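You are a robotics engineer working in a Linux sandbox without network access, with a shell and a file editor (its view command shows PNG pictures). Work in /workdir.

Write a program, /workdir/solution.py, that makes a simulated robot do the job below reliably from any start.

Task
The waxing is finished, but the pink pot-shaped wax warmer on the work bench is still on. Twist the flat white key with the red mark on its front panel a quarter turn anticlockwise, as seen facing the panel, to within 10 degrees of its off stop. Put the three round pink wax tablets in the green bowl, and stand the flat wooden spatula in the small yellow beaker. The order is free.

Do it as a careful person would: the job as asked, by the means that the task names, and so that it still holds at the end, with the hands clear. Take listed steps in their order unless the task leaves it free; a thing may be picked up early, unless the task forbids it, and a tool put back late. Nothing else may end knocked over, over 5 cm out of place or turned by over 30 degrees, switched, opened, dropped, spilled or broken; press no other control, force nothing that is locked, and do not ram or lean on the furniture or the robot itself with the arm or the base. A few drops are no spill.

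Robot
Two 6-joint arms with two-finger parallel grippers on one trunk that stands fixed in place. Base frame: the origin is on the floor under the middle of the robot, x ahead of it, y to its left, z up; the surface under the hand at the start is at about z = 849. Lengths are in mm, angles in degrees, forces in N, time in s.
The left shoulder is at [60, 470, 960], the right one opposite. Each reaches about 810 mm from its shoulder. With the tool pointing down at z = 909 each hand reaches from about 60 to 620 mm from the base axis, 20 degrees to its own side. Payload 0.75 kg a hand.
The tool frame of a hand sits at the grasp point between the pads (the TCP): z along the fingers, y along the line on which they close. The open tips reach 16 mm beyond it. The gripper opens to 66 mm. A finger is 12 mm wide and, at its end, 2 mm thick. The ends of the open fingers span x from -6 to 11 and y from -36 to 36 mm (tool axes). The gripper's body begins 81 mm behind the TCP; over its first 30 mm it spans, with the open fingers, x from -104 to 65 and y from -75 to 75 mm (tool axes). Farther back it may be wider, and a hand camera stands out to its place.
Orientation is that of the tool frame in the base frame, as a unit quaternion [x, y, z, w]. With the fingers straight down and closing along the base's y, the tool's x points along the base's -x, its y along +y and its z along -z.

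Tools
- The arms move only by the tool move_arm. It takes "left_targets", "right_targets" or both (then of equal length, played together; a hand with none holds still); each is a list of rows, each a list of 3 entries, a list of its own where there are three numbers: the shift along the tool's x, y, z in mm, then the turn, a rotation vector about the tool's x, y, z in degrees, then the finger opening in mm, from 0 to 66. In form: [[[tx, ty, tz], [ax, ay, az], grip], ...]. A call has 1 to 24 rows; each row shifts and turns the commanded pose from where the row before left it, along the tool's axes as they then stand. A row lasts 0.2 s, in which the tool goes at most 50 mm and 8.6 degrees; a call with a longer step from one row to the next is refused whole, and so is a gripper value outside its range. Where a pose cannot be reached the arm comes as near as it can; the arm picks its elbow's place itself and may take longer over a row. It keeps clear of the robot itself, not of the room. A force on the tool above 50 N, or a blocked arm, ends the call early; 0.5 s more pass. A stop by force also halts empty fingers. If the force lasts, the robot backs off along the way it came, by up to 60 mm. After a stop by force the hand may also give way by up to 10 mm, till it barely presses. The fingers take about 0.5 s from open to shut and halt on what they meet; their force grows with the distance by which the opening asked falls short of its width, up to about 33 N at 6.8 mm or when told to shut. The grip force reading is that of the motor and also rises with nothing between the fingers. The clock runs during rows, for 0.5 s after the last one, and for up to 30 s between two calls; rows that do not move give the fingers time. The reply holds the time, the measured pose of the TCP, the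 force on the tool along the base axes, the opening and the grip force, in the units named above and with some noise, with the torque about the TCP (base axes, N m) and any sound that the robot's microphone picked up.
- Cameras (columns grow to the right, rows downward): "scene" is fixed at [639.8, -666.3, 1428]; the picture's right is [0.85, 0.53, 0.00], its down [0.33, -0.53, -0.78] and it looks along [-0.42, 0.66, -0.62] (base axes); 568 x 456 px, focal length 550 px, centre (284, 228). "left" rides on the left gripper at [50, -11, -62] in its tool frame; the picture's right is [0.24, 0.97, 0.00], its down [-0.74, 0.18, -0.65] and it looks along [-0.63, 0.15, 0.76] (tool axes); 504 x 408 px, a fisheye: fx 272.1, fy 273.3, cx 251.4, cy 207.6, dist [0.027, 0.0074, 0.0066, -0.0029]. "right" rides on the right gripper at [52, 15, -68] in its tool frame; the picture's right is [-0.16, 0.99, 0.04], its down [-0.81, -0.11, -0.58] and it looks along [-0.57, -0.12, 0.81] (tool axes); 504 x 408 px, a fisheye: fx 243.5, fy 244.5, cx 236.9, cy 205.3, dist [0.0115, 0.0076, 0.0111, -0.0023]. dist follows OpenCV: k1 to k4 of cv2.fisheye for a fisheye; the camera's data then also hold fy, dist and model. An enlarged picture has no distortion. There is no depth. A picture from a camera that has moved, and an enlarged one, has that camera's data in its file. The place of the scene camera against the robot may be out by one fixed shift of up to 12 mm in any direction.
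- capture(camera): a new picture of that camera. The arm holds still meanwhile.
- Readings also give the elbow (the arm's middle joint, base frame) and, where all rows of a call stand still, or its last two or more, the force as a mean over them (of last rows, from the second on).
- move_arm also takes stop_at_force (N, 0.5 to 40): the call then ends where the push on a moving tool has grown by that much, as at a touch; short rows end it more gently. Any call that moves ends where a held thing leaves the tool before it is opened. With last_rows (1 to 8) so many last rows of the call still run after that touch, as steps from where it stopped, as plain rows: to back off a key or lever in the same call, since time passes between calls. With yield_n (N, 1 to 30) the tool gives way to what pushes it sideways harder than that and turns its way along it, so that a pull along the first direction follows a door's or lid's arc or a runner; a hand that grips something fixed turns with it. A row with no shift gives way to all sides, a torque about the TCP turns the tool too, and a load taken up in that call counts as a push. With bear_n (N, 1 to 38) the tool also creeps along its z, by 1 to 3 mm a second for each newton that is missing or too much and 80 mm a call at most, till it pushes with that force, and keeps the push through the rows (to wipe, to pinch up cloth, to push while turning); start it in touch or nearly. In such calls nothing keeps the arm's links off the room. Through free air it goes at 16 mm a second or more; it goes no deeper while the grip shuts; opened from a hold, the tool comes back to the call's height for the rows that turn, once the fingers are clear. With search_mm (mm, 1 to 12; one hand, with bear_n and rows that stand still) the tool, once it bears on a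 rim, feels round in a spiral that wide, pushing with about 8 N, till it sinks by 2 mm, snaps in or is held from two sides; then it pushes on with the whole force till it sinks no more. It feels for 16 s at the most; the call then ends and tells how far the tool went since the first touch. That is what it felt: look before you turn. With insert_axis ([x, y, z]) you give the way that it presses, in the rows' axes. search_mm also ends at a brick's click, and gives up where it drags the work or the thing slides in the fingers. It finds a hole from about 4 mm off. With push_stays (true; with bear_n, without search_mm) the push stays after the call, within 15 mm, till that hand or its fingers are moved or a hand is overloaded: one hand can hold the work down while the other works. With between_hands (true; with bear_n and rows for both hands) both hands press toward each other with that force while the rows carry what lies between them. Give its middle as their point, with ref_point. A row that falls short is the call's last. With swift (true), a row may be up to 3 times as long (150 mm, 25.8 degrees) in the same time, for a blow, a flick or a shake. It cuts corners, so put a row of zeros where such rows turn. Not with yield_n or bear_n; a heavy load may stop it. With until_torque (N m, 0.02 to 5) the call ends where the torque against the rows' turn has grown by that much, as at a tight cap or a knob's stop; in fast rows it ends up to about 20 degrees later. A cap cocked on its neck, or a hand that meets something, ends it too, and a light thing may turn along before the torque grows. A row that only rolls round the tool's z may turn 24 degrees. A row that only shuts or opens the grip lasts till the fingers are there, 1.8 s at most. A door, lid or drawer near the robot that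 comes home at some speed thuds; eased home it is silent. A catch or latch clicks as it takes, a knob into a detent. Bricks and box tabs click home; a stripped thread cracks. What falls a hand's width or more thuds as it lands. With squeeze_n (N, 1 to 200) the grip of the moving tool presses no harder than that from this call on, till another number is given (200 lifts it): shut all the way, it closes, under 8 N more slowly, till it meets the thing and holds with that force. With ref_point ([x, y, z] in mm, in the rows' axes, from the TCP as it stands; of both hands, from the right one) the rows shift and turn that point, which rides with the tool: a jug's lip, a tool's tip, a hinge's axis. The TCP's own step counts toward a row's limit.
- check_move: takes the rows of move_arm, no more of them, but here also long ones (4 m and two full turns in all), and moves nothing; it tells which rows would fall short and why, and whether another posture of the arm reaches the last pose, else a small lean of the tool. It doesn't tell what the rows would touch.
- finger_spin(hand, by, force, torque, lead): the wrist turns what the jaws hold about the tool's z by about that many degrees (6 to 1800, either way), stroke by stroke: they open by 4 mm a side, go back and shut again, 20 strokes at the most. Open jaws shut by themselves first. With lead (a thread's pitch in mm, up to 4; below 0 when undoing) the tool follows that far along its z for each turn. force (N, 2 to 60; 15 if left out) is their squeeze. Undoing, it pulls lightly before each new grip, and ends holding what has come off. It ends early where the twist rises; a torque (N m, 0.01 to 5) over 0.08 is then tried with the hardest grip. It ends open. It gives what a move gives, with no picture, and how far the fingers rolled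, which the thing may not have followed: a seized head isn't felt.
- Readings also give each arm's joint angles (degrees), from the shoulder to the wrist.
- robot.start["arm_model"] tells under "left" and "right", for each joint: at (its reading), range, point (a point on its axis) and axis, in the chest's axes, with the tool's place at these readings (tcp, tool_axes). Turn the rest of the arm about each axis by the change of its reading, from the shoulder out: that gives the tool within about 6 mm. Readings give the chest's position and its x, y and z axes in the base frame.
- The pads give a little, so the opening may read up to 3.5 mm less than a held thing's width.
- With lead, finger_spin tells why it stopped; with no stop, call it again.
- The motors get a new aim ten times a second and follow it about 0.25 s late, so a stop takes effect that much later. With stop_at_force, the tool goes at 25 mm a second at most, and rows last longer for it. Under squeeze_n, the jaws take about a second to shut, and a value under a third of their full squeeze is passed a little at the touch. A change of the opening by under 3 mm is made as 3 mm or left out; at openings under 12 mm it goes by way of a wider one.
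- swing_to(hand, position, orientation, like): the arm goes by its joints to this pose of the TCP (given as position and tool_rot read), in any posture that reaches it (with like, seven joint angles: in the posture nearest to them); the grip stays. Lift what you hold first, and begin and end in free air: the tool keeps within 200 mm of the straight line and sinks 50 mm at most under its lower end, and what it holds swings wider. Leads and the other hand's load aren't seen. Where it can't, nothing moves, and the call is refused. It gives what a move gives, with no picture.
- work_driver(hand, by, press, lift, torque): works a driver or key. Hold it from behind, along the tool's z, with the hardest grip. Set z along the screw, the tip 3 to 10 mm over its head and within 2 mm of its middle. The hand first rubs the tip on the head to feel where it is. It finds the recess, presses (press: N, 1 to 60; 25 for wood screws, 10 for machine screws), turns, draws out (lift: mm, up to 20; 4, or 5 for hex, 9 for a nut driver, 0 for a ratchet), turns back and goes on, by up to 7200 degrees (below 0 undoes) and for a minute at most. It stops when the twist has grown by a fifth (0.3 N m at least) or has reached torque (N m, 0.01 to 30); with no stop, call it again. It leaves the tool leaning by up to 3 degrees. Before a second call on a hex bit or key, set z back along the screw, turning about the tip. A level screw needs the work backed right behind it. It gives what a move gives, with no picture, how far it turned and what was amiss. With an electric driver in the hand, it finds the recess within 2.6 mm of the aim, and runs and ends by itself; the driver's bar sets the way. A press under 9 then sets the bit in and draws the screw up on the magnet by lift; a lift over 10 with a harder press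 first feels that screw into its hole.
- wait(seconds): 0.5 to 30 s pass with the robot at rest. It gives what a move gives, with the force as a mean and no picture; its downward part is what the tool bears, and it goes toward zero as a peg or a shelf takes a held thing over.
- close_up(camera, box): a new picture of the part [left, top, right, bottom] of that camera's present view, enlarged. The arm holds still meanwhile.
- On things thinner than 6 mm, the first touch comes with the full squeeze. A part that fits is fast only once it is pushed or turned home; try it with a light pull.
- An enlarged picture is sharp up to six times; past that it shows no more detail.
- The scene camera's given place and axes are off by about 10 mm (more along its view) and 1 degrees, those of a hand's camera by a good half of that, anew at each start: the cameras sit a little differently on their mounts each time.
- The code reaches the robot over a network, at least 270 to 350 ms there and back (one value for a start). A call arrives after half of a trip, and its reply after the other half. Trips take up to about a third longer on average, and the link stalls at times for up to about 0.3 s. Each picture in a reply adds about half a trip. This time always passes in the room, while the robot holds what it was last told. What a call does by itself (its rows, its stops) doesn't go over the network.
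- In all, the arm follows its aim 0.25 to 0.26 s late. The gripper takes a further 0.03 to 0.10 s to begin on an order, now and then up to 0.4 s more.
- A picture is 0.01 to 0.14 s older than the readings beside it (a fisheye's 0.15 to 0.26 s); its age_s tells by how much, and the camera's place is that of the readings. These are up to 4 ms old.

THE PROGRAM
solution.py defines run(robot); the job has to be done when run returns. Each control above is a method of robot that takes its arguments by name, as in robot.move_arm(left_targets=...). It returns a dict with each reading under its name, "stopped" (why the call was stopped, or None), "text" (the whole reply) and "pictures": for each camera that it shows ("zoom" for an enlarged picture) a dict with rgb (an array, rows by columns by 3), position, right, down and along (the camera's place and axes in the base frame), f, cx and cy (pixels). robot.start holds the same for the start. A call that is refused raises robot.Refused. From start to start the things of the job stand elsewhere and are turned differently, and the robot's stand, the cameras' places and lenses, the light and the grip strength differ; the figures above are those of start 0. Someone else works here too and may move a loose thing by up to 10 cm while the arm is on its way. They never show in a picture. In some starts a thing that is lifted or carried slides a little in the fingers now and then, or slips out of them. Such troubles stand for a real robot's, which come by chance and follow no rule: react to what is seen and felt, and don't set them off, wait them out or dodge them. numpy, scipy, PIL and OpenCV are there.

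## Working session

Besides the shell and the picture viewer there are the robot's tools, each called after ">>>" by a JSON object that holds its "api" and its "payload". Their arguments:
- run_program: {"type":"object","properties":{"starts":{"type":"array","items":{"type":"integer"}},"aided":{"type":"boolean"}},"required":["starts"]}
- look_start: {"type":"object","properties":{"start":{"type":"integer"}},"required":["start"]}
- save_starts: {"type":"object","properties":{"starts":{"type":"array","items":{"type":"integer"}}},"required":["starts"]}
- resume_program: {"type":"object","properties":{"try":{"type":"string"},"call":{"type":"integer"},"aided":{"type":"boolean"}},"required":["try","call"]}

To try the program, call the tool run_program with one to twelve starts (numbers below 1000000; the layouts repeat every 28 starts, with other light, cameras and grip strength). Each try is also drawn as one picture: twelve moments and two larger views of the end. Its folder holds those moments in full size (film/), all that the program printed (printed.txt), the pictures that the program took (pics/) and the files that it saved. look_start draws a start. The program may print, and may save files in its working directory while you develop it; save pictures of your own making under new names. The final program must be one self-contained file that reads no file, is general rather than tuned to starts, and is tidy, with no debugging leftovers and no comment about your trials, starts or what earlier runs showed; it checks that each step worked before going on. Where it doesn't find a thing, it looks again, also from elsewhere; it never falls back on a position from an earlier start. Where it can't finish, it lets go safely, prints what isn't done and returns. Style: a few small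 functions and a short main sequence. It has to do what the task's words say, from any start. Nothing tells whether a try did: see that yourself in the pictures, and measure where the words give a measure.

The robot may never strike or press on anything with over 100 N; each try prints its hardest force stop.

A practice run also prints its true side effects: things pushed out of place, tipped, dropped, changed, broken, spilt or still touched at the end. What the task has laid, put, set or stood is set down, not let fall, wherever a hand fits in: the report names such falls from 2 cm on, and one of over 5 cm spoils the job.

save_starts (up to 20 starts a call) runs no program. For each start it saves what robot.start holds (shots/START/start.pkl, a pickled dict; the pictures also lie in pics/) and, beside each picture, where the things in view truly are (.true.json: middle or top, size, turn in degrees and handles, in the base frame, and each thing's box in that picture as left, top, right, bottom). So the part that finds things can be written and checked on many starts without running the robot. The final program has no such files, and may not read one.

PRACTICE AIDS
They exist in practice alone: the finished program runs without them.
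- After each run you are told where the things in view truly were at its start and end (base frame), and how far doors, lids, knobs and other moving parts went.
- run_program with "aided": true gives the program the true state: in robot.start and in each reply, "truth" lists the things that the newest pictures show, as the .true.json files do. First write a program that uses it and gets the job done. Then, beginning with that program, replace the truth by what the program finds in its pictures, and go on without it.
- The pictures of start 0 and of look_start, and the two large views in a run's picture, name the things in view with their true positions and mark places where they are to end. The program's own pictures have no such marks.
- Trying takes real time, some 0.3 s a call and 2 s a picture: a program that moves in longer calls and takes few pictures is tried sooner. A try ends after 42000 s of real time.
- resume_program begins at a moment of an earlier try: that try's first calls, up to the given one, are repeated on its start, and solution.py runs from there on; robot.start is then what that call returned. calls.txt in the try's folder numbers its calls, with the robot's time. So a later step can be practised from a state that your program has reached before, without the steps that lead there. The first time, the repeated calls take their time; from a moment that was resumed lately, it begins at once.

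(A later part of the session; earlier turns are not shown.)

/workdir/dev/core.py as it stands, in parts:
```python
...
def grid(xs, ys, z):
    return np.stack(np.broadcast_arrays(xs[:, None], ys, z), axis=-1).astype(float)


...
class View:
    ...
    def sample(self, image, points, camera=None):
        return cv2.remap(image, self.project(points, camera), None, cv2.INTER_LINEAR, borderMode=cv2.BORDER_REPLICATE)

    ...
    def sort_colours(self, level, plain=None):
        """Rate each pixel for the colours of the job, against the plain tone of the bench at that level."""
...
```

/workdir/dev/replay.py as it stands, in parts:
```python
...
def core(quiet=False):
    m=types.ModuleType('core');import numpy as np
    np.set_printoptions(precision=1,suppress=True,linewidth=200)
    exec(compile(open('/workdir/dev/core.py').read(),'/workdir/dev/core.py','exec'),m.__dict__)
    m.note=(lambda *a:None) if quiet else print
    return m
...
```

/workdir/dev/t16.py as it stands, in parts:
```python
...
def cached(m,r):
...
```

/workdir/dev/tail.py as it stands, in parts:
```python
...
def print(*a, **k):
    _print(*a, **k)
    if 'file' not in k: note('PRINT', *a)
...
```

>>> {"api": "run_program", "payload": {"starts": [153,154,155,156,157,158,159,160,161,162,163,164]}}

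```text
start 153: the program ran to its end; ended at 435 s after 235 calls; force stops 0; side effects: none; picture: runs/017_start153/film.png
truly, at the start (base frame, mm): 
truly, at the end (base frame, mm): wax warmer dial middle [575.0, -53.0, 893.0], turned to 0.0 degrees (shut 0.0, open 180.0); wax tablet middle [280.0, 200.0, 869.0], turned 123.0 degrees; mask bowl middle [293.0, 185.0, 877.0], turned 68.0 degrees; wax tablet middle [295.0, 183.0, 860.0], turned 19.0 degrees; wax tablet middle [305.0, 167.0, 872.0], turned 3.0 degrees; wooden spatula middle [346.0, -236.0, 917.0], turned -170.0 degrees; rinse beaker top [329.0, -238.0, 853.0], turned 19.0 degrees; rinse beaker middle [329.0, -238.0, 892.0], turned 19.0 degrees; lid middle [510.0, -290.0, 918.0], turned -123.0 degrees; nail tip holder middle [499.0, -437.0, 861.0], turned -56.0 degrees; bath salt jar middle [510.0, -290.0, 886.0], turned -123.0 degrees; scaled tap aerator middle [544.0, 419.0, 856.0], turned -92.0 degrees; silver bracelet middle [546.0, 489.0, 854.0], turned -92.0 degrees; ultrasonic cleaner start button middle [594.0, 383.0, 907.0], slid to -0.0 (shut 0.0, open 2.0); mouth guard middle [548.0, 359.0, 855.0], turned -92.0 degrees; nail lamp start button middle [625.0, -454.0, 943.0], slid to -0.0 (shut 0.0, open 2.0)
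truly, parts that move: wax warmer dial turns from 0 (shut) to 180 (open) degrees: 90 at the start, -0 to 90 on the way, 0 at the end; face steamer switch turns from -12 (shut) to 12 (open) degrees: -12 at the start, -12 to -12 on the way, -12 at the end; nail lamp start button slides from 0 (shut) to 2 (open) mm: -0 at the start, -0 to -0 on the way, -0 at the end; uv steriliser start button slides from 0 (shut) to 2 (open) mm: -0 at the start, -0 to -0 on the way, -0 at the end; ultrasonic cleaner start button slides from 0 (shut) to 2 (open) mm: -0 at the start, -0 to -0 on the way, -0 at the end

start 154: the program ran to its end; ended at 377 s after 208 calls; force stops 0; side effects: none; picture: runs/017_start154/film.png
truly, at the start (base frame, mm): wax warmer dial middle [561.0, 51.0, 902.0], turned to 90.0 degrees (shut 0.0, open 180.0); wax tablet middle [316.0, 96.0, 864.0], turned -23.0 degrees; mask bowl middle [419.0, 343.0, 885.0], turned -94.0 degrees; wax tablet middle [248.0, 171.0, 864.0], turned 103.0 degrees; wax tablet middle [436.0, 89.0, 864.0], turned -17.0 degrees; wooden spatula middle [316.0, -77.0, 859.0], turned 27.0 degrees; rinse beaker top [367.0, -217.0, 862.0], turned 82.0 degrees; heated roller middle [550.0, -635.0, 887.0], turned -88.0 degrees; heated roller middle [548.0, -585.0, 887.0], turned -88.0 degrees; heated roller middle [546.0, -535.0, 887.0], turned -88.0 degrees; roller set switch middle [601.0, -653.0, 886.0], turned to -12.0 degrees (shut -12.0, open 12.0); electric toothbrush middle [569.0, -854.0, 965.0], turned -88.0 degrees; uv steriliser start button middle [599.0, 213.0, 947.0], slid to -0.0 (shut 0.0, open 2.0); comb middle [500.0, 311.0, 859.0], turned -86.0 degrees; toothbrush middle [532.0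, 296.0, 865.0], turned -89.0 degrees; heated roller middle [677.0, -600.0, 917.0], turned -88.0 degrees
truly, at the end (base frame, mm): wax warmer dial middle [567.0, 52.0, 902.0], turned to 0.0 degrees (shut 0.0, open 180.0); wax tablet middle [440.0, 335.0, 879.0], turned 26.0 degrees; mask bowl middle [419.0, 344.0, 885.0], turned -93.0 degrees; wax tablet middle [399.0, 350.0, 877.0], turned 83.0 degrees; wax tablet middle [423.0, 346.0, 868.0], turned 10.0 degrees; wooden spatula middle [382.0, -227.0, 926.0], turned 147.0 degrees; rinse beaker top [367.0, -217.0, 862.0], turned 82.0 degrees; rinse beaker middle [367.0, -217.0, 900.0], turned 82.0 degrees; mouth guard middle [517.0, 465.0, 864.0], turned -88.0 degrees; ultrasonic cleaner start button middle [561.0, 492.0, 916.0], slid to -0.0 (shut 0.0, open 2.0); scaled tap aerator middle [509.0, 525.0, 864.0], turned -88.0 degrees; comb middle [500.0, 311.0, 859.0], turned -86.0 degrees; heated roller middle [546.0, -535.0, 887.0], turned -88.0 degrees; silver bracelet middle [506.0, 594.0, 863.0], turned -88.0 degrees; nail tip holder middle [542.0, -315.0, 869.0], turned -88.0 degrees; toothbrush middle [532.0, 296.0, 865.0], turned -89.0 degrees
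truly, parts that move: wax warmer dial turns from 0 (shut) to 180 (open) degrees: 90 at the start, -0 to 90 on the way, 0 at the end; roller set switch turns from -12 (shut) to 12 (open) degrees: -12 at the start, -12 to -12 on the way, -12 at the end; uv steriliser start button slides from 0 (shut) to 2 (open) mm: -0 at the start, -0 to -0 on the way, -0 at the end; ultrasonic cleaner start button slides from 0 (shut) to 2 (open) mm: -0 at the start, -0 to -0 on the way, -0 at the end; uv steriliser lid turns from 0 (shut) to 105 (open) degrees: -0 at the start, -0 to -0 on the way, -0 at the end; ultrasonic cleaner lid turns from 0 (shut) to 105 (open) degrees: -0 at the start, -0 to -0 on the way, -0 at the end; face steamer switch turns from -12 (shut) to 12 (open) degrees: -12 at the start, -12 to -12 on the way, -12 at the end; nail lamp start button slides from 0 (shut) to 2 (open) mm: -0 at the start, -0 to -0 on the way, -0 at the end

start 155: the program ran to its end; ended at 453 s after 249 calls; force stops 0; side effects: none; picture: runs/017_start155/film.png
truly, at the start (base frame, mm): wax warmer dial middle [529.0, -31.0, 898.0], turned to 90.0 degrees (shut 0.0, open 180.0); wax tablet middle [329.0, 91.0, 860.0], turned -79.0 degrees; mask bowl middle [251.0, 241.0, 882.0], turned -109.0 degrees; wax tablet middle [411.0, -15.0, 860.0], turned 82.0 degrees; wax tablet middle [277.0, -47.0, 860.0], turned 44.0 degrees; wooden spatula middle [259.0, -180.0, 855.0], turned -113.0 degrees; rinse beaker top [317.0, -388.0, 858.0], turned 45.0 degrees; lid middle [478.0, -239.0, 922.0], turned -67.0 degrees; bath salt jar middle [478.0, -239.0, 890.0], turned -67.0 degrees; rinse beaker middle [317.0, -388.0, 897.0], turned 45.0 degrees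; uv steriliser start button middle [570.0, 129.0, 944.0], slid to -0.0 (shut 0.0, open 2.0); comb middle [471.0, 216.0, 856.0], turned -85.0 degrees; face steamer switch middle [551.0, -218.0, 889.0], turned to -12.0 degrees (shut -12.0, open 12.0); toothbrush middle [516.0, 217.0, 862.0], turned -90.0 degrees; steamer mask middle [634.0, -225.0, 1017.0], turned -89.0 degrees; wax warmer middle [625.0, -30.0, 906.0], turned -89.0 degrees
truly, at the end (base frame, mm): wax warmer dial middle [539.0, -27.0, 898.0], turned to 0.0 degrees (shut 0.0, open 180.0); wax tablet middle [232.0, 252.0, 874.0], turned -83.0 degrees; mask bowl middle [250.0, 241.0, 882.0], turned -111.0 degrees; wax tablet middle [248.0, 238.0, 864.0], turned 84.0 degrees; wax tablet middle [263.0, 222.0, 874.0], turned 49.0 degrees; wooden spatula middle [321.0, -370.0, 922.0], turned -102.0 degrees; rinse beaker top [317.0, -388.0, 858.0], turned 45.0 degrees; rinse beaker middle [317.0, -388.0, 897.0], turned 45.0 degrees; lid middle [478.0, -239.0, 922.0], turned -67.0 degrees; nail tip holder middle [496.0, -446.0, 865.0], turned -108.0 degrees; scaled tap aerator middle [488.0, 443.0, 860.0], turned -89.0 degrees; ultrasonic cleaner start button middle [539.0, 409.0, 912.0], slid to -0.0 (shut 0.0, open 2.0); silver bracelet middle [487.0, 513.0, 859.0], turned -89.0 degrees; mouth guard middle [495.0, 383.0, 860.0], turned -89.0 degrees; bath salt jar middle [478.0, -239.0, 890.0], turned -67.0 degrees; nail lamp start button middle [607.0, -425.0, 948.0], slid to -0.0 (shut 0.0, open 2.0)
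truly, parts that move: wax warmer dial turns from 0 (shut) to 180 (open) degrees: 90 at the start, -0 to 90.4 on the way, 0 at the end; uv steriliser start button slides from 0 (shut) to 2 (open) mm: -0 at the start, -0 to -0 on the way, -0 at the end; face steamer switch turns from -12 (shut) to 12 (open) degrees: -12 at the start, -12 to -12 on the way, -12 at the end; ultrasonic cleaner start button slides from 0 (shut) to 2 (open) mm: -0 at the start, -0 to -0 on the way, -0 at the end; ultrasonic cleaner lid turns from 0 (shut) to 105 (open) degrees: -0 at the start, -0 to -0 on the way, -0 at the end; uv steriliser lid turns from 0 (shut) to 105 (open) degrees: -0 at the start, -0 to -0 on the way, -0 at the end; nail lamp start button slides from 0 (shut) to 2 (open) mm: -0 at the start, -0 to -0 on the way, -0 at the end
Setback: the fingers have missed the spatula

start 156: the program ran to its end; ended at 370 s after 206 calls; force stops 0; side effects: none; picture: runs/017_start156/film.png
truly, at the start (base frame, mm): wax warmer dial middle [603.0, 12.0, 896.0], turned to 90.0 degrees (shut 0.0, open 180.0); wax tablet middle [372.0, 115.0, 859.0], turned 60.0 degrees; mask bowl middle [425.0, 236.0, 880.0], turned -14.0 degrees; wax tablet middle [327.0, 42.0, 859.0], turned 77.0 degrees; wax tablet middle [461.0, 82.0, 859.0], turned 4.0 degrees; wooden spatula middle [413.0, -176.0, 854.0], turned -121.0 degrees; rinse beaker top [358.0, -316.0, 856.0], turned -16.0 degrees; rinse beaker middle [358.0, -316.0, 895.0], turned -16.0 degrees; comb middle [525.0, 271.0, 855.0], turned -83.0 degrees; uv steriliser start button middle [629.0, 175.0, 942.0], slid to -0.0 (shut 0.0, open 2.0); toothbrush middle [567.0, 273.0, 860.0], turned -85.0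 degrees; lid middle [579.0, -212.0, 921.0], turned -79.0 degrees; bath salt jar middle [579.0, -212.0, 889.0], turned -79.0 degrees; mouth guard middle [530.0, 421.0, 859.0], turned -84.0 degrees; uv steriliser middle [678.0, 256.0, 895.0], turned -84.0 degrees; uv steriliser lid middle [701.0, 259.0, 944.0], turned to -0.0 degrees (shut 0.0, open 105.0)
truly, at the end (base frame, mm): wax warmer dial middle [612.0, 15.0, 896.0], turned to 0.0 degrees (shut 0.0, open 180.0); wax tablet middle [423.0, 239.0, 863.0], turned 104.0 degrees; mask bowl middle [422.0, 239.0, 880.0], turned -16.0 degrees; wax tablet middle [406.0, 254.0, 873.0], turned 100.0 degrees; wax tablet middle [440.0, 229.0, 875.0], turned 17.0 degrees; wooden spatula middle [375.0, -314.0, 921.0], turned -169.0 degrees; rinse beaker top [358.0, -316.0, 856.0], turned -16.0 degrees; rinse beaker middle [358.0, -316.0, 895.0], turned -16.0 degrees; scaled tap aerator middle [518.0, 480.0, 859.0], turned -84.0 degrees; ultrasonic cleaner start button middle [572.0, 451.0, 911.0], slid to -0.0 (shut 0.0, open 2.0); mouth guard middle [530.0, 421.0, 859.0], turned -84.0 degrees; silver bracelet middle [510.0, 550.0, 857.0], turned -84.0 degrees; comb middle [525.0, 271.0, 855.0], turned -83.0 degrees; ultrasonic cleaner lid middle [649.0, 505.0, 969.0], turned to -0.0 degrees (shut 0.0, open 105.0); lid middle [579.0, -212.0, 921.0], turned -79.0 degrees; toothbrush middle [567.0, 273.0, 860.0], turned -85.0 degrees
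truly, parts that move: wax warmer dial turns from 0 (shut) to 180 (open) degrees: 90 at the start, -0 to 90.1 on the way, 0 at the end; uv steriliser start button slides from 0 (shut) to 2 (open) mm: -0 at the start, -0 to -0 on the way, -0 at the end; uv steriliser lid turns from 0 (shut) to 105 (open) degrees: -0 at the start, -0 to -0 on the way, -0 at the end; ultrasonic cleaner start button slides from 0 (shut) to 2 (open) mm: -0 at the start, -0 to -0 on the way, -0 at the end; ultrasonic cleaner lid turns from 0 (shut) to 105 (open) degrees: -0 at the start, -0 to -0 on the way, -0 at the end; face steamer switch turns from -12 (shut) to 12 (open) degrees: -12 at the start, -12 to -12 on the way, -12 at the end; nail lamp start button slides from 0 (shut) to 2 (open) mm: -0 at the start, -0 to -0 on the way, -0 at the end

start 157: the program ran to its end; ended at 379 s after 207 calls; force stops 0; side effects: none; picture: runs/017_start157/film.png
truly, at the start (base frame, mm): 
truly, at the end (base frame, mm): wax warmer dial middle [558.0, -46.0, 887.0], turned to 0.0 degrees (shut 0.0, open 180.0); wax tablet middle [402.0, 219.0, 853.0], turned -164.0 degrees; mask bowl middle [402.0, 220.0, 871.0], turned -25.0 degrees; wax tablet middle [383.0, 230.0, 863.0], turned -55.0 degrees; wax tablet middle [418.0, 207.0, 865.0], turned 156.0 degrees; wooden spatula middle [403.0, -268.0, 911.0], turned 3.0 degrees; rinse beaker top [385.0, -268.0, 847.0], turned 139.0 degrees; rinse beaker middle [385.0, -268.0, 885.0], turned 139.0 degrees; lid middle [519.0, -271.0, 911.0], turned -64.0 degrees; scaled tap aerator middle [518.0, 429.0, 849.0], turned -90.0 degrees; nail tip holder middle [518.0, -411.0, 855.0], turned -90.0 degrees; ultrasonic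 cleaner start button middle [568.0, 394.0, 901.0], slid to -0.0 (shut 0.0, open 2.0); silver bracelet middle [518.0, 499.0, 848.0], turned -90.0 degrees; mouth guard middle [523.0, 369.0, 849.0], turned -90.0 degrees; bath salt jar middle [519.0, -271.0, 879.0], turned -64.0 degrees; nail lamp start button middle [623.0, -441.0, 936.0], slid to -0.0 (shut 0.0, open 2.0)
truly, parts that move: wax warmer dial turns from 0 (shut) to 180 (open) degrees: 90 at the start, 0 to 90 on the way, 0 at the end; ultrasonic cleaner start button slides from 0 (shut) to 2 (open) mm: -0 at the start, -0 to -0 on the way, -0 at the end; face steamer switch turns from -12 (shut) to 12 (open) degrees: -12 at the start, -12 to -12 on the way, -12 at the end; ultrasonic cleaner lid turns from 0 (shut) to 105 (open) degrees: -0 at the start, -0 to -0 on the way, -0 at the end; nail lamp start button slides from 0 (shut) to 2 (open) mm: -0 at the start, -0 to -0 on the way, -0 at the end; uv steriliser start button slides from 0 (shut) to 2 (open) mm: -0 at the start, -0 to -0 on the way, -0 at the end

start 158: the program ran to its end; ended at 605 s after 327 calls; force stops 0; side effects: none; picture: runs/017_start158/film.png
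truly, at the start (base frame, mm): wax warmer dial middle [587.0, -44.0, 885.0], turned to 90.0 degrees (shut 0.0, open 180.0); wax tablet middle [330.0, 165.0, 847.0], turned 150.0 degrees; mask bowl middle [429.0, 293.0, 868.0], turned -41.0 degrees; wax tablet middle [424.0, 156.0, 847.0], turned -35.0 degrees; wax tablet middle [450.0, 24.0, 847.0], turned 101.0 degrees; wooden spatula middle [330.0, -33.0, 842.0], turned 152.0 degrees; rinse beaker top [354.0, -369.0, 845.0], turned 9.0 degrees; heated roller middle [472.0, -720.0, 870.0], turned -96.0 degrees; heated roller middle [477.0, -670.0, 870.0], turned -96.0 degrees; heated roller middle [483.0, -621.0, 870.0], turned -96.0 degrees; roller set switch middle [520.0, -746.0, 869.0], turned to -12.0 degrees (shut -12.0, open 12.0); heated roller middle [602.0, -705.0, 900.0], turned -96.0 degrees; electric toothbrush middle [457.0, -940.0, 948.0], turned -96.0 degrees; heated roller middle [608.0, -655.0, 900.0], turned -96.0 degrees; roller set lid middle [632.0, -683.0, 928.0], turned to -0.0 degrees (shut 0.0, open 105.0); heated roller middle [614.0, -605.0, 900.0], turned -96.0 degrees
truly, at the end (base frame, mm): wax warmer dial middle [597.0, -40.0, 885.0], turned to 0.0 degrees (shut 0.0, open 180.0); wax tablet middle [423.0, 241.0, 851.0], turned 107.0 degrees; mask bowl middle [422.0, 239.0, 868.0], turned -38.0 degrees; wax tablet middle [439.0, 229.0, 863.0], turned -148.0 degrees; wax tablet middle [404.0, 251.0, 861.0], turned 111.0 degrees; wooden spatula middle [371.0, -371.0, 909.0], turned -6.0 degrees; rinse beaker top [354.0, -369.0, 845.0], turned 9.0 degrees; rinse beaker middle [354.0, -369.0, 883.0], turned 9.0 degrees; lid middle [504.0, -269.0, 909.0], turned -111.0 degrees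; nail tip holder middle [513.0, -403.0, 852.0], turned -96.0 degrees; bath salt jar middle [504.0, -269.0, 877.0], turned -111.0 degrees; heated roller middle [483.0, -621.0, 870.0], turned -96.0 degrees; nail lamp start button middle [614.0, -444.0, 934.0], slid to -0.0 (shut 0.0, open 2.0); nail lamp middle [647.0, -448.0, 884.0], turned -96.0 degrees; heated roller middle [614.0, -605.0, 900.0], turned -96.0 degrees; face steamer switch middle [585.0, -232.0, 875.0], turned to -12.0 degrees (shut -12.0, open 12.0)
truly, parts that move: wax warmer dial turns from 0 (shut) to 180 (open) degrees: 90 at the start, -0 to 90.7 on the way, 0 at the end; roller set switch turns from -12 (shut) to 12 (open) degrees: -12 at the start, -12 to -12 on the way, -12 at the end; roller set lid turns from 0 (shut) to 105 (open) degrees: -0 at the start, -0 to -0 on the way, -0 at the end; nail lamp start button slides from 0 (shut) to 2 (open) mm: -0 at the start, -0 to -0 on the way, -0 at the end; ultrasonic cleaner start button slides from 0 (shut) to 2 (open) mm: -0 at the start, -0 to -0 on the way, -0 at the end; uv steriliser start button slides from 0 (shut) to 2 (open) mm: -0 at the start, -0 to -0 on the way, -0 at the end; uv steriliser lid turns from 0 (shut) to 105 (open) degrees: -0 at the start, -0 to -0 on the way, -0 at the end; face steamer switch turns from -12 (shut) to 12 (open) degrees: -12 at the start, -12 to -12 on the way, -12 at the end
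Setback: the wax tablet is not where it was seen
Setback: the wax tablet has slipped out of the left hand
Setback: the wax tablet has slipped out of the left hand

start 159: the program ran to its end; ended at 427 s after 234 calls; force stops 0; side effects: none; picture: runs/017_start159/film.png
truly, at the start (base frame, mm): wax warmer dial middle [564.0, -22.0, 902.0], turned to 90.0 degrees (shut 0.0, open 180.0); wax tablet middle [434.0, 196.0, 864.0], turned -49.0 degrees; mask bowl middle [290.0, 238.0, 886.0], turned 88.0 degrees; wax tablet middle [259.0, 95.0, 864.0], turned 70.0 degrees; wax tablet middle [395.0, -65.0, 864.0], turned 3.0 degrees; wooden spatula middle [269.0, -192.0, 859.0], turned 105.0 degrees; rinse beaker top [368.0, -323.0, 862.0], turned -69.0 degrees; rinse beaker middle [368.0, -323.0, 901.0], turned -69.0 degrees; lid middle [509.0, -271.0, 926.0], turned -74.0 degrees; bath salt jar middle [509.0, -271.0, 894.0], turned -74.0 degrees; comb middle [507.0, 241.0, 860.0], turned -89.0 degrees; uv steriliser start button middle [610.0, 138.0, 947.0], slid to -0.0 (shut 0.0, open 2.0); face steamer switch middle [582.0, -209.0, 892.0], turned to -12.0 degrees (shut -12.0, open 12.0); toothbrush middle [557.0, 240.0, 866.0], turned -90.0 degrees; steamer mask middle [665.0, -218.0, 1021.0], turned -91.0 degrees
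truly, at the end (base frame, mm): wax warmer dial middle [575.0, -19.0, 902.0], turned to 0.0 degrees (shut 0.0, open 180.0); wax tablet middle [275.0, 255.0, 878.0], turned -68.0 degrees; mask bowl middle [288.0, 239.0, 886.0], turned 86.0 degrees; wax tablet middle [304.0, 224.0, 881.0], turned 37.0 degrees; wax tablet middle [290.0, 239.0, 868.0], turned 16.0 degrees; wooden spatula middle [385.0, -326.0, 926.0], turned 173.0 degrees; rinse beaker top [368.0, -323.0, 862.0], turned -69.0 degrees; rinse beaker middle [368.0, -323.0, 901.0], turned -69.0 degrees; nail tip holder middle [491.0, -405.0, 870.0], turned -39.0 degrees; lid middle [509.0, -271.0, 926.0], turned -74.0 degrees; bath salt jar middle [509.0, -271.0, 894.0], turned -74.0 degrees; scaled tap aerator middle [536.0, 453.0, 864.0], turned -91.0 degrees; ultrasonic cleaner start button middle [586.0, 418.0, 916.0], slid to -0.0 (shut 0.0, open 2.0); mouth guard middle [541.0, 393.0, 864.0], turned -91.0 degrees; silver bracelet middle [537.0, 523.0, 863.0], turned -91.0 degrees; heated roller middle [521.0, -607.0, 887.0], turned -91.0 degrees
truly, parts that move: wax warmer dial turns from 0 (shut) to 180 (open) degrees: 90 at the start, -0 to 90.1 on the way, 0 at the end; uv steriliser start button slides from 0 (shut) to 2 (open) mm: -0 at the start, -0 to -0 on the way, -0 at the end; face steamer switch turns from -12 (shut) to 12 (open) degrees: -12 at the start, -12 to -12 on the way, -12 at the end; ultrasonic cleaner start button slides from 0 (shut) to 2 (open) mm: -0 at the start, -0 to -0 on the way, -0 at the end; nail lamp start button slides from 0 (shut) to 2 (open) mm: -0 at the start, -0 to -0 on the way, -0 at the end; ultrasonic cleaner lid turns from 0 (shut) to 105 (open) degrees: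 -0 at the start, -0 to -0 on the way, -0 at the end; uv steriliser lid turns from 0 (shut) to 105 (open) degrees: -0 at the start, -0 to -0 on the way, -0 at the end
Setback: no wax tablet is in sight

start 160: the program ran to its end; ended at 471 s after 246 calls; force stops 0; side effects: none; picture: runs/017_start160/film.png
truly, at the start (base frame, mm): wax warmer dial middle [598.0, 9.0, 886.0], turned to 90.0 degrees (shut 0.0, open 180.0); wax tablet middle [482.0, 138.0, 848.0], turned -176.0 degrees; mask bowl middle [405.0, 261.0, 870.0], turned 70.0 degrees; wax tablet middle [360.0, 141.0, 848.0], turned -52.0 degrees; wax tablet middle [366.0, 17.0, 848.0], turned 138.0 degrees; wooden spatula middle [371.0, -87.0, 843.0], turned -35.0 degrees; rinse beaker top [450.0, -271.0, 846.0], turned -9.0 degrees; rinse beaker middle [450.0, -271.0, 884.0], turned -9.0 degrees; lid middle [553.0, -227.0, 910.0], turned -117.0 degrees; bath salt jar middle [553.0, -227.0, 878.0], turned -117.0 degrees; comb middle [556.0, 270.0, 844.0], turned -87.0 degrees; uv steriliser start button middle [652.0, 166.0, 931.0], slid to -0.0 (shut 0.0, open 2.0); face steamer switch middle [607.0, -179.0, 876.0], turned to -12.0 degrees (shut -12.0, open 12.0); toothbrush middle [601.0, 255.0, 849.0], turned -96.0 degrees; nail tip holder middle [499.0, -374.0, 854.0], turned -122.0 degrees; steamer mask middle [688.0, -192.0, 1005.0], turned -93.0 degrees
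truly, at the end (base frame, mm): wax warmer dial middle [609.0, 12.0, 886.0], turned to 0.0 degrees (shut 0.0, open 180.0); wax tablet middle [422.0, 246.0, 865.0], turned -169.0 degrees; mask bowl middle [406.0, 259.0, 870.0], turned 68.0 degrees; wax tablet middle [391.0, 273.0, 861.0], turned 11.0 degrees; wax tablet middle [406.0, 255.0, 852.0], turned 161.0 degrees; wooden spatula middle [461.0, -285.0, 910.0], turned 131.0 degrees; rinse beaker middle [450.0, -271.0, 884.0], turned -9.0 degrees; nail tip holder middle [499.0, -374.0, 854.0], turned -122.0 degrees; heated roller middle [525.0, -573.0, 871.0], turned -93.0 degrees; heated roller middle [522.0, -623.0, 871.0], turned -93.0 degrees; lid middle [553.0, -227.0, 910.0], turned -117.0 degrees; mouth guard middle [596.0, 425.0, 848.0], turned -93.0 degrees; scaled tap aerator middle [594.0, 485.0, 848.0], turned -93.0 degrees; comb middle [556.0, 270.0, 844.0], turned -87.0 degrees; ultrasonic cleaner start button middle [642.0, 447.0, 900.0], slid to -0.0 (shut 0.0, open 2.0); nail lamp start button middle [646.0, -390.0, 935.0], slid to -0.0 (shut 0.0, open 2.0)
truly, parts that move: wax warmer dial turns from 0 (shut) to 180 (open) degrees: 90 at the start, -0 to 90.2 on the way, 0 at the end; uv steriliser start button slides from 0 (shut) to 2 (open) mm: -0 at the start, -0 to -0 on the way, -0 at the end; face steamer switch turns from -12 (shut) to 12 (open) degrees: -12 at the start, -12 to -12 on the way, -12 at the end; ultrasonic cleaner start button slides from 0 (shut) to 2 (open) mm: -0 at the start, -0 to -0 on the way, -0 at the end; nail lamp start button slides from 0 (shut) to 2 (open) mm: -0 at the start, -0 to -0 on the way, -0 at the end; uv steriliser lid turns from 0 (shut) to 105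 (open) degrees: -0 at the start, -0 to -0 on the way, -0 at the end
Setback: the spatula is not where it was seen

start 161: the program ran to its end; ended at 450 s after 249 calls; force stops 0; side effects: none; picture: runs/017_start161/film.png
truly, at the start (base frame, mm): wax warmer dial middle [609.0, 44.0, 895.0], turned to 90.0 degrees (shut 0.0, open 180.0); wax tablet middle [531.0, 74.0, 857.0], turned -1.0 degrees; mask bowl middle [429.0, 274.0, 879.0], turned 18.0 degrees; wax tablet middle [325.0, 119.0, 857.0], turned -89.0 degrees; wax tablet middle [299.0, 52.0, 857.0], turned 124.0 degrees; wooden spatula middle [311.0, -74.0, 852.0], turned -71.0 degrees; rinse beaker top [413.0, -313.0, 855.0], turned -69.0 degrees; rinse beaker middle [413.0, -313.0, 894.0], turned -69.0 degrees; lid middle [590.0, -172.0, 919.0], turned -85.0 degrees; bath salt jar middle [590.0, -172.0, 887.0], turned -85.0 degrees; comb middle [533.0, 294.0, 853.0], turned -82.0 degrees; uv steriliser start button middle [638.0, 207.0, 940.0], slid to -0.0 (shut 0.0, open 2.0); face steamer switch middle [645.0, -141.0, 885.0], turned to -12.0 degrees (shut -12.0, open 12.0); toothbrush middle [578.0, 297.0, 858.0], turned -87.0 degrees
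truly, at the end (base frame, mm): wax warmer dial middle [615.0, 50.0, 895.0], turned to 0.0 degrees (shut 0.0, open 180.0); wax tablet middle [447.0, 262.0, 871.0], turned 30.0 degrees; mask bowl middle [429.0, 274.0, 879.0], turned 18.0 degrees; wax tablet middle [429.0, 273.0, 861.0], turned -49.0 degrees; wax tablet middle [410.0, 284.0, 871.0], turned 90.0 degrees; wooden spatula middle [424.0, -327.0, 919.0], turned -51.0 degrees; rinse beaker middle [412.0, -313.0, 894.0], turned -68.0 degrees; scaled tap aerator middle [534.0, 514.0, 857.0], turned -85.0 degrees; mouth guard middle [544.0, 455.0, 857.0], turned -85.0 degrees; ultrasonic cleaner start button middle [587.0, 484.0, 909.0], slid to -0.0 (shut 0.0, open 2.0); comb middle [533.0, 294.0, 853.0], turned -82.0 degrees; silver bracelet middle [528.0, 584.0, 856.0], turned -85.0 degrees; toothbrush middle [578.0, 297.0, 858.0], turned -87.0 degrees; ultrasonic cleaner lid middle [666.0, 536.0, 967.0], turned to -0.0 degrees (shut 0.0, open 105.0); heated roller middle [623.0, -542.0, 880.0], turned -85.0 degrees; nail tip holder middle [608.0, -323.0, 862.0], turned -85.0 degrees
truly, parts that move: wax warmer dial turns from 0 (shut) to 180 (open) degrees: 90 at the start, -0 to 90.2 on the way, 0 at the end; uv steriliser start button slides from 0 (shut) to 2 (open) mm: -0 at the start, -0 to -0 on the way, -0 at the end; face steamer switch turns from -12 (shut) to 12 (open) degrees: -12 at the start, -12 to -12 on the way, -12 at the end; ultrasonic cleaner start button slides from 0 (shut) to 2 (open) mm: -0 at the start, -0 to -0 on the way, -0 at the end; ultrasonic cleaner lid turns from 0 (shut) to 105 (open) degrees: -0 at the start, -0 to -0 on the way, -0 at the end; uv steriliser lid turns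 from 0 (shut) to 105 (open) degrees: -0 at the start, -0 to -0 on the way, -0 at the end; nail lamp start button slides from 0 (shut) to 2 (open) mm: -0 at the start, -0 to -0 on the way, -0 at the end
Setback: the wax tablet has slipped out of the left hand

start 162: the program ran to its end; ended at 403 s after 232 calls; force stops 0; side effects: none; picture: runs/017_start162/film.png
truly, at the start (base frame, mm): wax warmer dial middle [558.0, 3.0, 888.0], turned to 90.0 degrees (shut 0.0, open 180.0); wax tablet middle [461.0, 37.0, 851.0], turned 37.0 degrees; mask bowl middle [300.0, 335.0, 872.0], turned -162.0 degrees; wax tablet middle [290.0, 36.0, 851.0], turned -159.0 degrees; wax tablet middle [380.0, -120.0, 851.0], turned 55.0 degrees; wooden spatula middle [282.0, -67.0, 846.0], turned -50.0 degrees; rinse beaker top [303.0, -248.0, 848.0], turned -172.0 degrees; rinse beaker middle [303.0, -248.0, 887.0], turned -172.0 degrees; lid middle [478.0, -230.0, 913.0], turned -92.0 degrees; bath salt jar middle [478.0, -230.0, 881.0], turned -92.0 degrees; uv steriliser start button middle [605.0, 162.0, 934.0], slid to -0.0 (shut 0.0, open 2.0); comb middle [516.0, 269.0, 846.0], turned 87.0 degrees; face steamer switch middle [573.0, -185.0, 879.0], turned to -12.0 degrees (shut -12.0, open 12.0); toothbrush middle [548.0, 252.0, 852.0], turned -94.0 degrees; nail tip holder middle [500.0, -354.0, 856.0], turned -120.0 degrees; steamer mask middle [655.0, -195.0, 1008.0], turned -91.0 degrees
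truly, at the end (base frame, mm): wax warmer dial middle [565.0, 4.0, 888.0], turned to 0.0 degrees (shut 0.0, open 180.0); wax tablet middle [282.0, 345.0, 864.0], turned 55.0 degrees; mask bowl middle [300.0, 335.0, 872.0], turned -163.0 degrees; wax tablet middle [317.0, 323.0, 867.0], turned -126.0 degrees; wax tablet middle [301.0, 333.0, 855.0], turned 85.0 degrees; wooden spatula middle [321.0, -248.0, 913.0], turned -2.0 degrees; rinse beaker middle [303.0, -248.0, 887.0], turned -172.0 degrees; lid middle [478.0, -230.0, 913.0], turned -92.0 degrees; nail tip holder middle [500.0, -354.0, 856.0], turned -120.0 degrees; heated roller middle [507.0, -581.0, 873.0], turned -91.0 degrees; bath salt jar middle [478.0, -230.0, 881.0], turned -92.0 degrees; scaled tap aerator middle [535.0, 478.0, 851.0], turned -91.0 degrees; ultrasonic cleaner start button middle [585.0, 442.0, 902.0], slid to -0.0 (shut 0.0, open 2.0); mouth guard middle [539.0, 418.0, 850.0], turned -91.0 degrees; heated roller middle [506.0, -631.0, 873.0], turned -91.0 degrees; nail lamp start button middle [621.0, -394.0, 938.0], slid to -0.0 (shut 0.0, open 2.0)
truly, parts that move: wax warmer dial turns from 0 (shut) to 180 (open) degrees: 90 at the start, -0 to 90 on the way, 0 at the end; uv steriliser start button slides from 0 (shut) to 2 (open) mm: -0 at the start, -0 to -0 on the way, -0 at the end; face steamer switch turns from -12 (shut) to 12 (open) degrees: -12 at the start, -12 to -12 on the way, -12 at the end; ultrasonic cleaner start button slides from 0 (shut) to 2 (open) mm: -0 at the start, -0 to -0 on the way, -0 at the end; nail lamp start button slides from 0 (shut) to 2 (open) mm: -0 at the start, -0 to -0 on the way, -0 at the end; uv steriliser lid turns from 0 (shut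) to 105 (open) degrees: -0 at the start, -0 to -0 on the way, -0 at the end

start 163: the program ran to its end; ended at 380 s after 208 calls; force stops 0; side effects: none; picture: runs/017_start163/film.png
truly, at the start (base frame, mm): 
truly, at the end (base frame, mm): wax warmer dial middle [600.0, 9.0, 891.0], turned to 0.0 degrees (shut 0.0, open 180.0); wax tablet middle [366.0, 325.0, 867.0], turned -39.0 degrees; mask bowl middle [387.0, 318.0, 875.0], turned 81.0 degrees; wax tablet middle [406.0, 308.0, 867.0], turned 36.0 degrees; wax tablet middle [387.0, 317.0, 857.0], turned 72.0 degrees; wooden spatula middle [489.0, -146.0, 915.0], turned 7.0 degrees; rinse beaker top [471.0, -148.0, 851.0], turned -168.0 degrees; nail tip holder middle [515.0, -370.0, 858.0], turned -37.0 degrees; lid middle [528.0, -257.0, 915.0], turned -121.0 degrees; heated roller middle [526.0, -578.0, 876.0], turned -93.0 degrees; bath salt jar middle [528.0, -257.0, 883.0], turned -121.0 degrees; heated roller middle [523.0, -628.0, 876.0], turned -93.0 degrees; nail lamp start button middle [644.0, -393.0, 940.0], slid to -0.0 (shut 0.0, open 2.0); rinse beaker middle [471.0, -148.0, 889.0], turned -168.0 degrees; scaled tap aerator middle [579.0, 481.0, 853.0], turned -93.0 degrees; ultrasonic cleaner start button middle [628.0, 444.0, 905.0], slid to -0.0 (shut 0.0, open 2.0)
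truly, parts that move: wax warmer dial turns from 0 (shut) to 180 (open) degrees: 90 at the start, -0 to 90 on the way, 0 at the end; face steamer switch turns from -12 (shut) to 12 (open) degrees: -12 at the start, -12 to -12 on the way, -12 at the end; ultrasonic cleaner start button slides from 0 (shut) to 2 (open) mm: -0 at the start, -0 to -0 on the way, -0 at the end; nail lamp start button slides from 0 (shut) to 2 (open) mm: -0 at the start, -0 to -0 on the way, -0 at the end; uv steriliser start button slides from 0 (shut) to 2 (open) mm: -0 at the start, -0 to -0 on the way, -0 at the end

start 164: the program ran to its end; ended at 385 s after 207 calls; force stops 0; side effects: none; picture: runs/017_start164/film.png
truly, at the start (base frame, mm): 
truly, at the end (base frame, mm): wax warmer dial middle [574.0, -9.0, 885.0], turned to 0.0 degrees (shut 0.0, open 180.0); wax tablet middle [412.0, 199.0, 861.0], turned -100.0 degrees; mask bowl middle [395.0, 210.0, 869.0], turned 57.0 degrees; wax tablet middle [394.0, 212.0, 851.0], turned -61.0 degrees; wax tablet middle [379.0, 223.0, 864.0], turned -38.0 degrees; wooden spatula middle [372.0, -331.0, 909.0], turned -35.0 degrees; rinse beaker middle [357.0, -321.0, 884.0], turned 42.0 degrees; lid middle [505.0, -236.0, 909.0], turned -77.0 degrees; nail tip holder middle [527.0, -380.0, 852.0], turned -90.0 degrees; scaled tap aerator middle [529.0, 460.0, 847.0], turned -90.0 degrees; ultrasonic cleaner start button middle [579.0, 425.0, 899.0], slid to -0.0 (shut 0.0, open 2.0); mouth guard middle [534.0, 400.0, 847.0], turned -90.0 degrees; silver bracelet middle [529.0, 530.0, 846.0], turned -90.0 degrees; bath salt jar middle [505.0, -236.0, 877.0], turned -77.0 degrees; heated roller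 middle [522.0, -600.0, 870.0], turned -90.0 degrees; nail lamp start button middle [632.0, -410.0, 935.0], slid to -0.0 (shut 0.0, open 2.0)
truly, parts that move: wax warmer dial turns from 0 (shut) to 180 (open) degrees: 90 at the start, 0 to 90 on the way, 0 at the end; ultrasonic cleaner start button slides from 0 (shut) to 2 (open) mm: -0 at the start, -0 to -0 on the way, -0 at the end; face steamer switch turns from -12 (shut) to 12 (open) degrees: -12 at the start, -12 to -12 on the way, -12 at the end; nail lamp start button slides from 0 (shut) to 2 (open) mm: -0 at the start, -0 to -0 on the way, -0 at the end; uv steriliser start button slides from 0 (shut) to 2 (open) mm: -0 at the start, -0 to -0 on the way, -0 at the end
```

```bash
cd /workdir; grep -B16 -A12 "missed the spatula" runs/017_start155/notes.txt | cut -c1-130; grep "width\|touch" runs/017_start155/notes.txt | tail -3; echo; sed -n 2,11p runs/017_start159/notes.txt;  grep -A11 "no wax" runs/017_start159/notes.txt | cut -c1-120; echo; grep "find bowl [01].[5-9]\|find bowl 1\|PRINT" runs/017_start158/notes.txt
```

```text
[168]    mark 1.04 23.7
[171]    mark 0.98 21.2
[171]    key [525.4 -32.6 901.1] miss 0.1 angle -1.8 from guess [ 9.6  2.3 -1.2]
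[171] stand_spatula
[171]    choose 0 right slack 27 gap 133/71 [59.1 37.4 80.3 -3.5 73.4 -9.6] [ -8.2 -19.1 -97.8]
[171]    choose 0 right slack 27 gap 133/71 [59.1 37.4 80.3 -3.5 73.4 -9.6] [ -8.2 -19.1 -97.8]
[175]    find beaker 0.01 [ 289.2 -316.8  856.5] 0.0
[175]    find spatula 1.00 [ 258.8 -182.4  856.5] 66.8
[175]    choose 0 right slack 27 gap 133/71 [59.  37.4 80.3 -3.5 73.4 -9.6] [ -8.2 -19.1 -97.8]
[177]    lower [35] [0.2 1.7 1.9] [-2.9, -6.3, 1.2]
[179]    find beaker 0.00 [ 206.7 -501.8  856.5] 0.0
[179]    find spatula 0.69 [ 262.8 -184.9  856.5] 86.8
[179]    choose 0 right slack 43 gap 149/71 [ 62.8  35.7  83.3  -6.9  71.3 -24.5] [ -1.2 -20.8 -97.8]
[183]    lower [20, 10, 4, 1] [ 2.2 -1.4  0.9] [-0.6  0.6  3.6] [-0.4  1.6 -0.6] [-0.5  0.9  0.3] [5.9, 12.0, 11.4]
[184]    touch 6 0.1 [4.2, 8.9, 19.5]
[185]    width 0.0 22.9 [-2.2, 4.4, 19.3] 873.9775517431508
[186] PRINT Setback: the fingers have missed the spatula
[186] draw_back
[187] look_round
[213]    find wax warmer 0.73 [544.9 -27.6 856.5] 14.7
[213]    find bowl 0.78 [255.2 237.  856.5] 0.0
[213]    find beaker 0.66 [ 316.9 -390.5  856.5] 0.0
[213]    find spatula 1.00 [ 327.8 -189.4  856.5] 76.4
[213]    find wax tablet 0.69 [266.3 222.9 856.5] 0.0
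[213]    find wax tablet 0.64 [240.9 248.4 856.5] 0.0
[213]    find wax tablet 0.46 [ 511.5 -426.   856.5] 0.0
[213]    find wax tablet 0.44 [ 582.5 -355.3  856.5] 0.0
[213]    find wax tablet 0.42 [ 492.4 -485.8  856.5] 0.0
[213] stand_spatula
[185]    width 0.0 22.9 [-2.2, 4.4, 19.3] 873.9775517431508
[225]    touch 6 -0.0 [0.5, 2.2, 16.1]
[226]    width 16.8 33.0 [-3.0, -2.7, 15.9] 874.0541874296576

[52] level 855.1418534814081 [-0.4  0.8 -0.2  0.9  1.4 -0.3  0.2 -0.7  1.3  0.8  3.  -2.7] [ 1.   0.3  0.3 -2.8  1.1  0.8 -0.2  0.7 -1.3  3.   6.4  1.4]
[52]    find wax warmer 0.56 [559.9 -15.6 855.1] -3.2
[52]    find bowl 0.88 [285.  237.  855.1] 0.0
[52]    find beaker 0.72 [ 362.2 -322.9  855.1] 0.0
[52]    find spatula 1.00 [ 262.9 -193.4  855.1] 105.5
[52]    find wax tablet 0.77 [386.2 -66.8 855.1] 0.0
[52]    find wax tablet 0.59 [425.  194.5 855.1] 0.0
[52]    find wax tablet 0.41 [526.9 404.1 855.1] 0.0
[52]    find wax tablet 0.39 [583.1 -53.2 855.1] 0.0
[52]    find wax tablet 0.36 [252.9  95.1 855.1] 0.0
[115] PRINT Setback: no wax tablet is in sight
[115] draw_back
[115] look_round
[141]    find wax warmer 0.56 [559.3 -18.1 855.1] 0.1
[141]    find bowl 0.86 [284.1 238.3 855.1] 0.0
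[141]    find beaker 0.77 [ 363.1 -322.8  855.1] 0.0
[141]    find spatula 1.00 [ 262.8 -193.1  855.1] 105.5
[141]    find wax tablet 0.63 [284.  239.7 855.1] 0.0
[141]    find wax tablet 0.48 [251.4  95.2 855.1] 0.0
[141]    find wax tablet 0.42 [527.5 405.1 855.1] 0.0
[141]    find wax tablet 0.44 [ 511.8 -426.4  855.1] 0.0
[141]    find wax tablet 0.40 [ 465.  -389.3  855.1] 0.0

[52]    find bowl 0.70 [431.1 287.3 840.9] 0.0
[55]    find bowl 0.84 [421.8 226.3 840.9] 0.0
[55] PRINT Setback: the wax tablet is not where it was seen
[82]    find bowl 0.85 [421.2 226.9 840.9] 0.0
[85]    find bowl 0.64 [428.3 228.7 840.9] 0.0
[99]    find bowl 1.00 [420.1 228.5 840.9] 0.0
[112]    find bowl 1.00 [420.8 226.3 840.9] 0.0
[129]    find bowl 1.00 [420.4 228.5 840.9] 0.0
[142]    find bowl 1.00 [420.7 226.4 840.9] 0.0
[146]    find bowl 0.55 [416.3 237.8 840.9] 0.0
[158] PRINT Setback: the wax tablet has slipped out of the left hand
[187]    find bowl 0.82 [421.1 227.2 840.9] 0.0
[190]    find bowl 0.50 [420.7 238.6 840.9] 0.0
[202] PRINT Setback: the wax tablet has slipped out of the left hand
[231]    find bowl 0.80 [422.4 231.9 840.9] 0.0
[234]    find bowl 0.54 [421.8 244.3 840.9] 0.0
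[249]    find bowl 0.98 [421.4 234.7 840.9] 0.0
[262]    find bowl 1.00 [422.2 232.6 840.9] 0.0
```

```bash
cd /workdir; cat > dev/t22.py <<'E'
import sys;sys.path.insert(0,'/workdir/dev')
from t16 import *
import cv2
m=core(True)
r=sys.argv[1];arms,S,V,L,lv=cached(m,r)
rows=[]
for c in eval(sys.argv[2]):
    P=m.grid(c[0]+np.arange(-38,38.),c[1]+np.arange(-38,38.),lv+12)
    a=[];b=[]
    for v in S:
        v.sort_colours(lv)
        a.append(v.sample(v.rgb,P)[...,::-1]);p=v.sample(v.colours['pink'],P)
        b.append(np.dstack([np.where(np.isnan(p),120,p*255),np.nan_to_num(p)*255,np.nan_to_num(p)*255]).astype(np.uint8))
        if np.isfinite(p[38,38]): print(c,a[-1][34:42,34:42,::-1].mean(axis=(0,1)).round(),v.plain.round(2),'%.2f'%np.nanmean(p[30:46,30:46]))
    rows+=[np.hstack(a),np.hstack(b)]
cv2.imwrite('/workdir/view/k.png',np.vstack(rows))
E
python3 dev/t22.py 017_start159 "[(252,95),(425,194.5),(527,404)]" | head -30; grep -h "find wax tablet" runs/01[2-7]*/notes.txt | grep "^\[52\]" | awk '{printf "%.1f\n",$5}' | sort | uniq -c
```

```text
(252, 95) [255. 255. 255.] [ 0.2 -0.3  5. ] 0.07
(252, 95) [254. 254. 254.] [ 0.2 -0.3  5.1] 0.01
(252, 95) [255. 254. 255.] [ 0.2 -0.3  5.1] 0.19
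(252, 95) [254. 254. 254.] [ 0.2 -0.3  5.1] 0.07
(252, 95) [215. 193. 198.] [ 0.1 -0.2  4.8] 1.00
(252, 95) [237. 213. 219.] [ 0.1 -0.3  4.9] 1.00
(425, 194.5) [255. 255. 255.] [ 0.2 -0.3  5.1] 0.01
(425, 194.5) [254. 254. 254.] [ 0.2 -0.3  5.2] 0.11
(425, 194.5) [254. 232. 236.] [ 0.2 -0.3  5.1] 0.93
(425, 194.5) [254. 254. 254.] [ 0.2 -0.3  5.2] 0.11
(425, 194.5) [224. 200. 206.] [ 0.1 -0.3  4.8] 1.00
(425, 194.5) [215. 192. 196.] [ 0.2 -0.3  4.8] 1.00
(425, 194.5) [225. 200. 206.] [ 0.1 -0.3  4.9] 1.00
(527, 404) [130.  95.  75.] [ 0.2 -0.3  5. ] 0.81
(527, 404) [99. 71. 55.] [ 0.2 -0.3  5.1] 0.61
(527, 404) [153. 109.  93.] [ 0.2 -0.3  5. ] 1.00
(527, 404) [128.  87.  71.] [ 0.2 -0.3  5.1] 1.00
(527, 404) [125.  89.  75.] [ 0.2 -0.3  5.2] 0.87
(527, 404) [127.  96.  86.] [ 0.1 -0.3  4.8] 1.00
(527, 404) [111.  83.  72.] [ 0.1 -0.3  4.9] 1.00
     23 0.3
     79 0.4
      4 0.5
      4 0.6
      7 0.7
     72 0.8
     71 0.9
```

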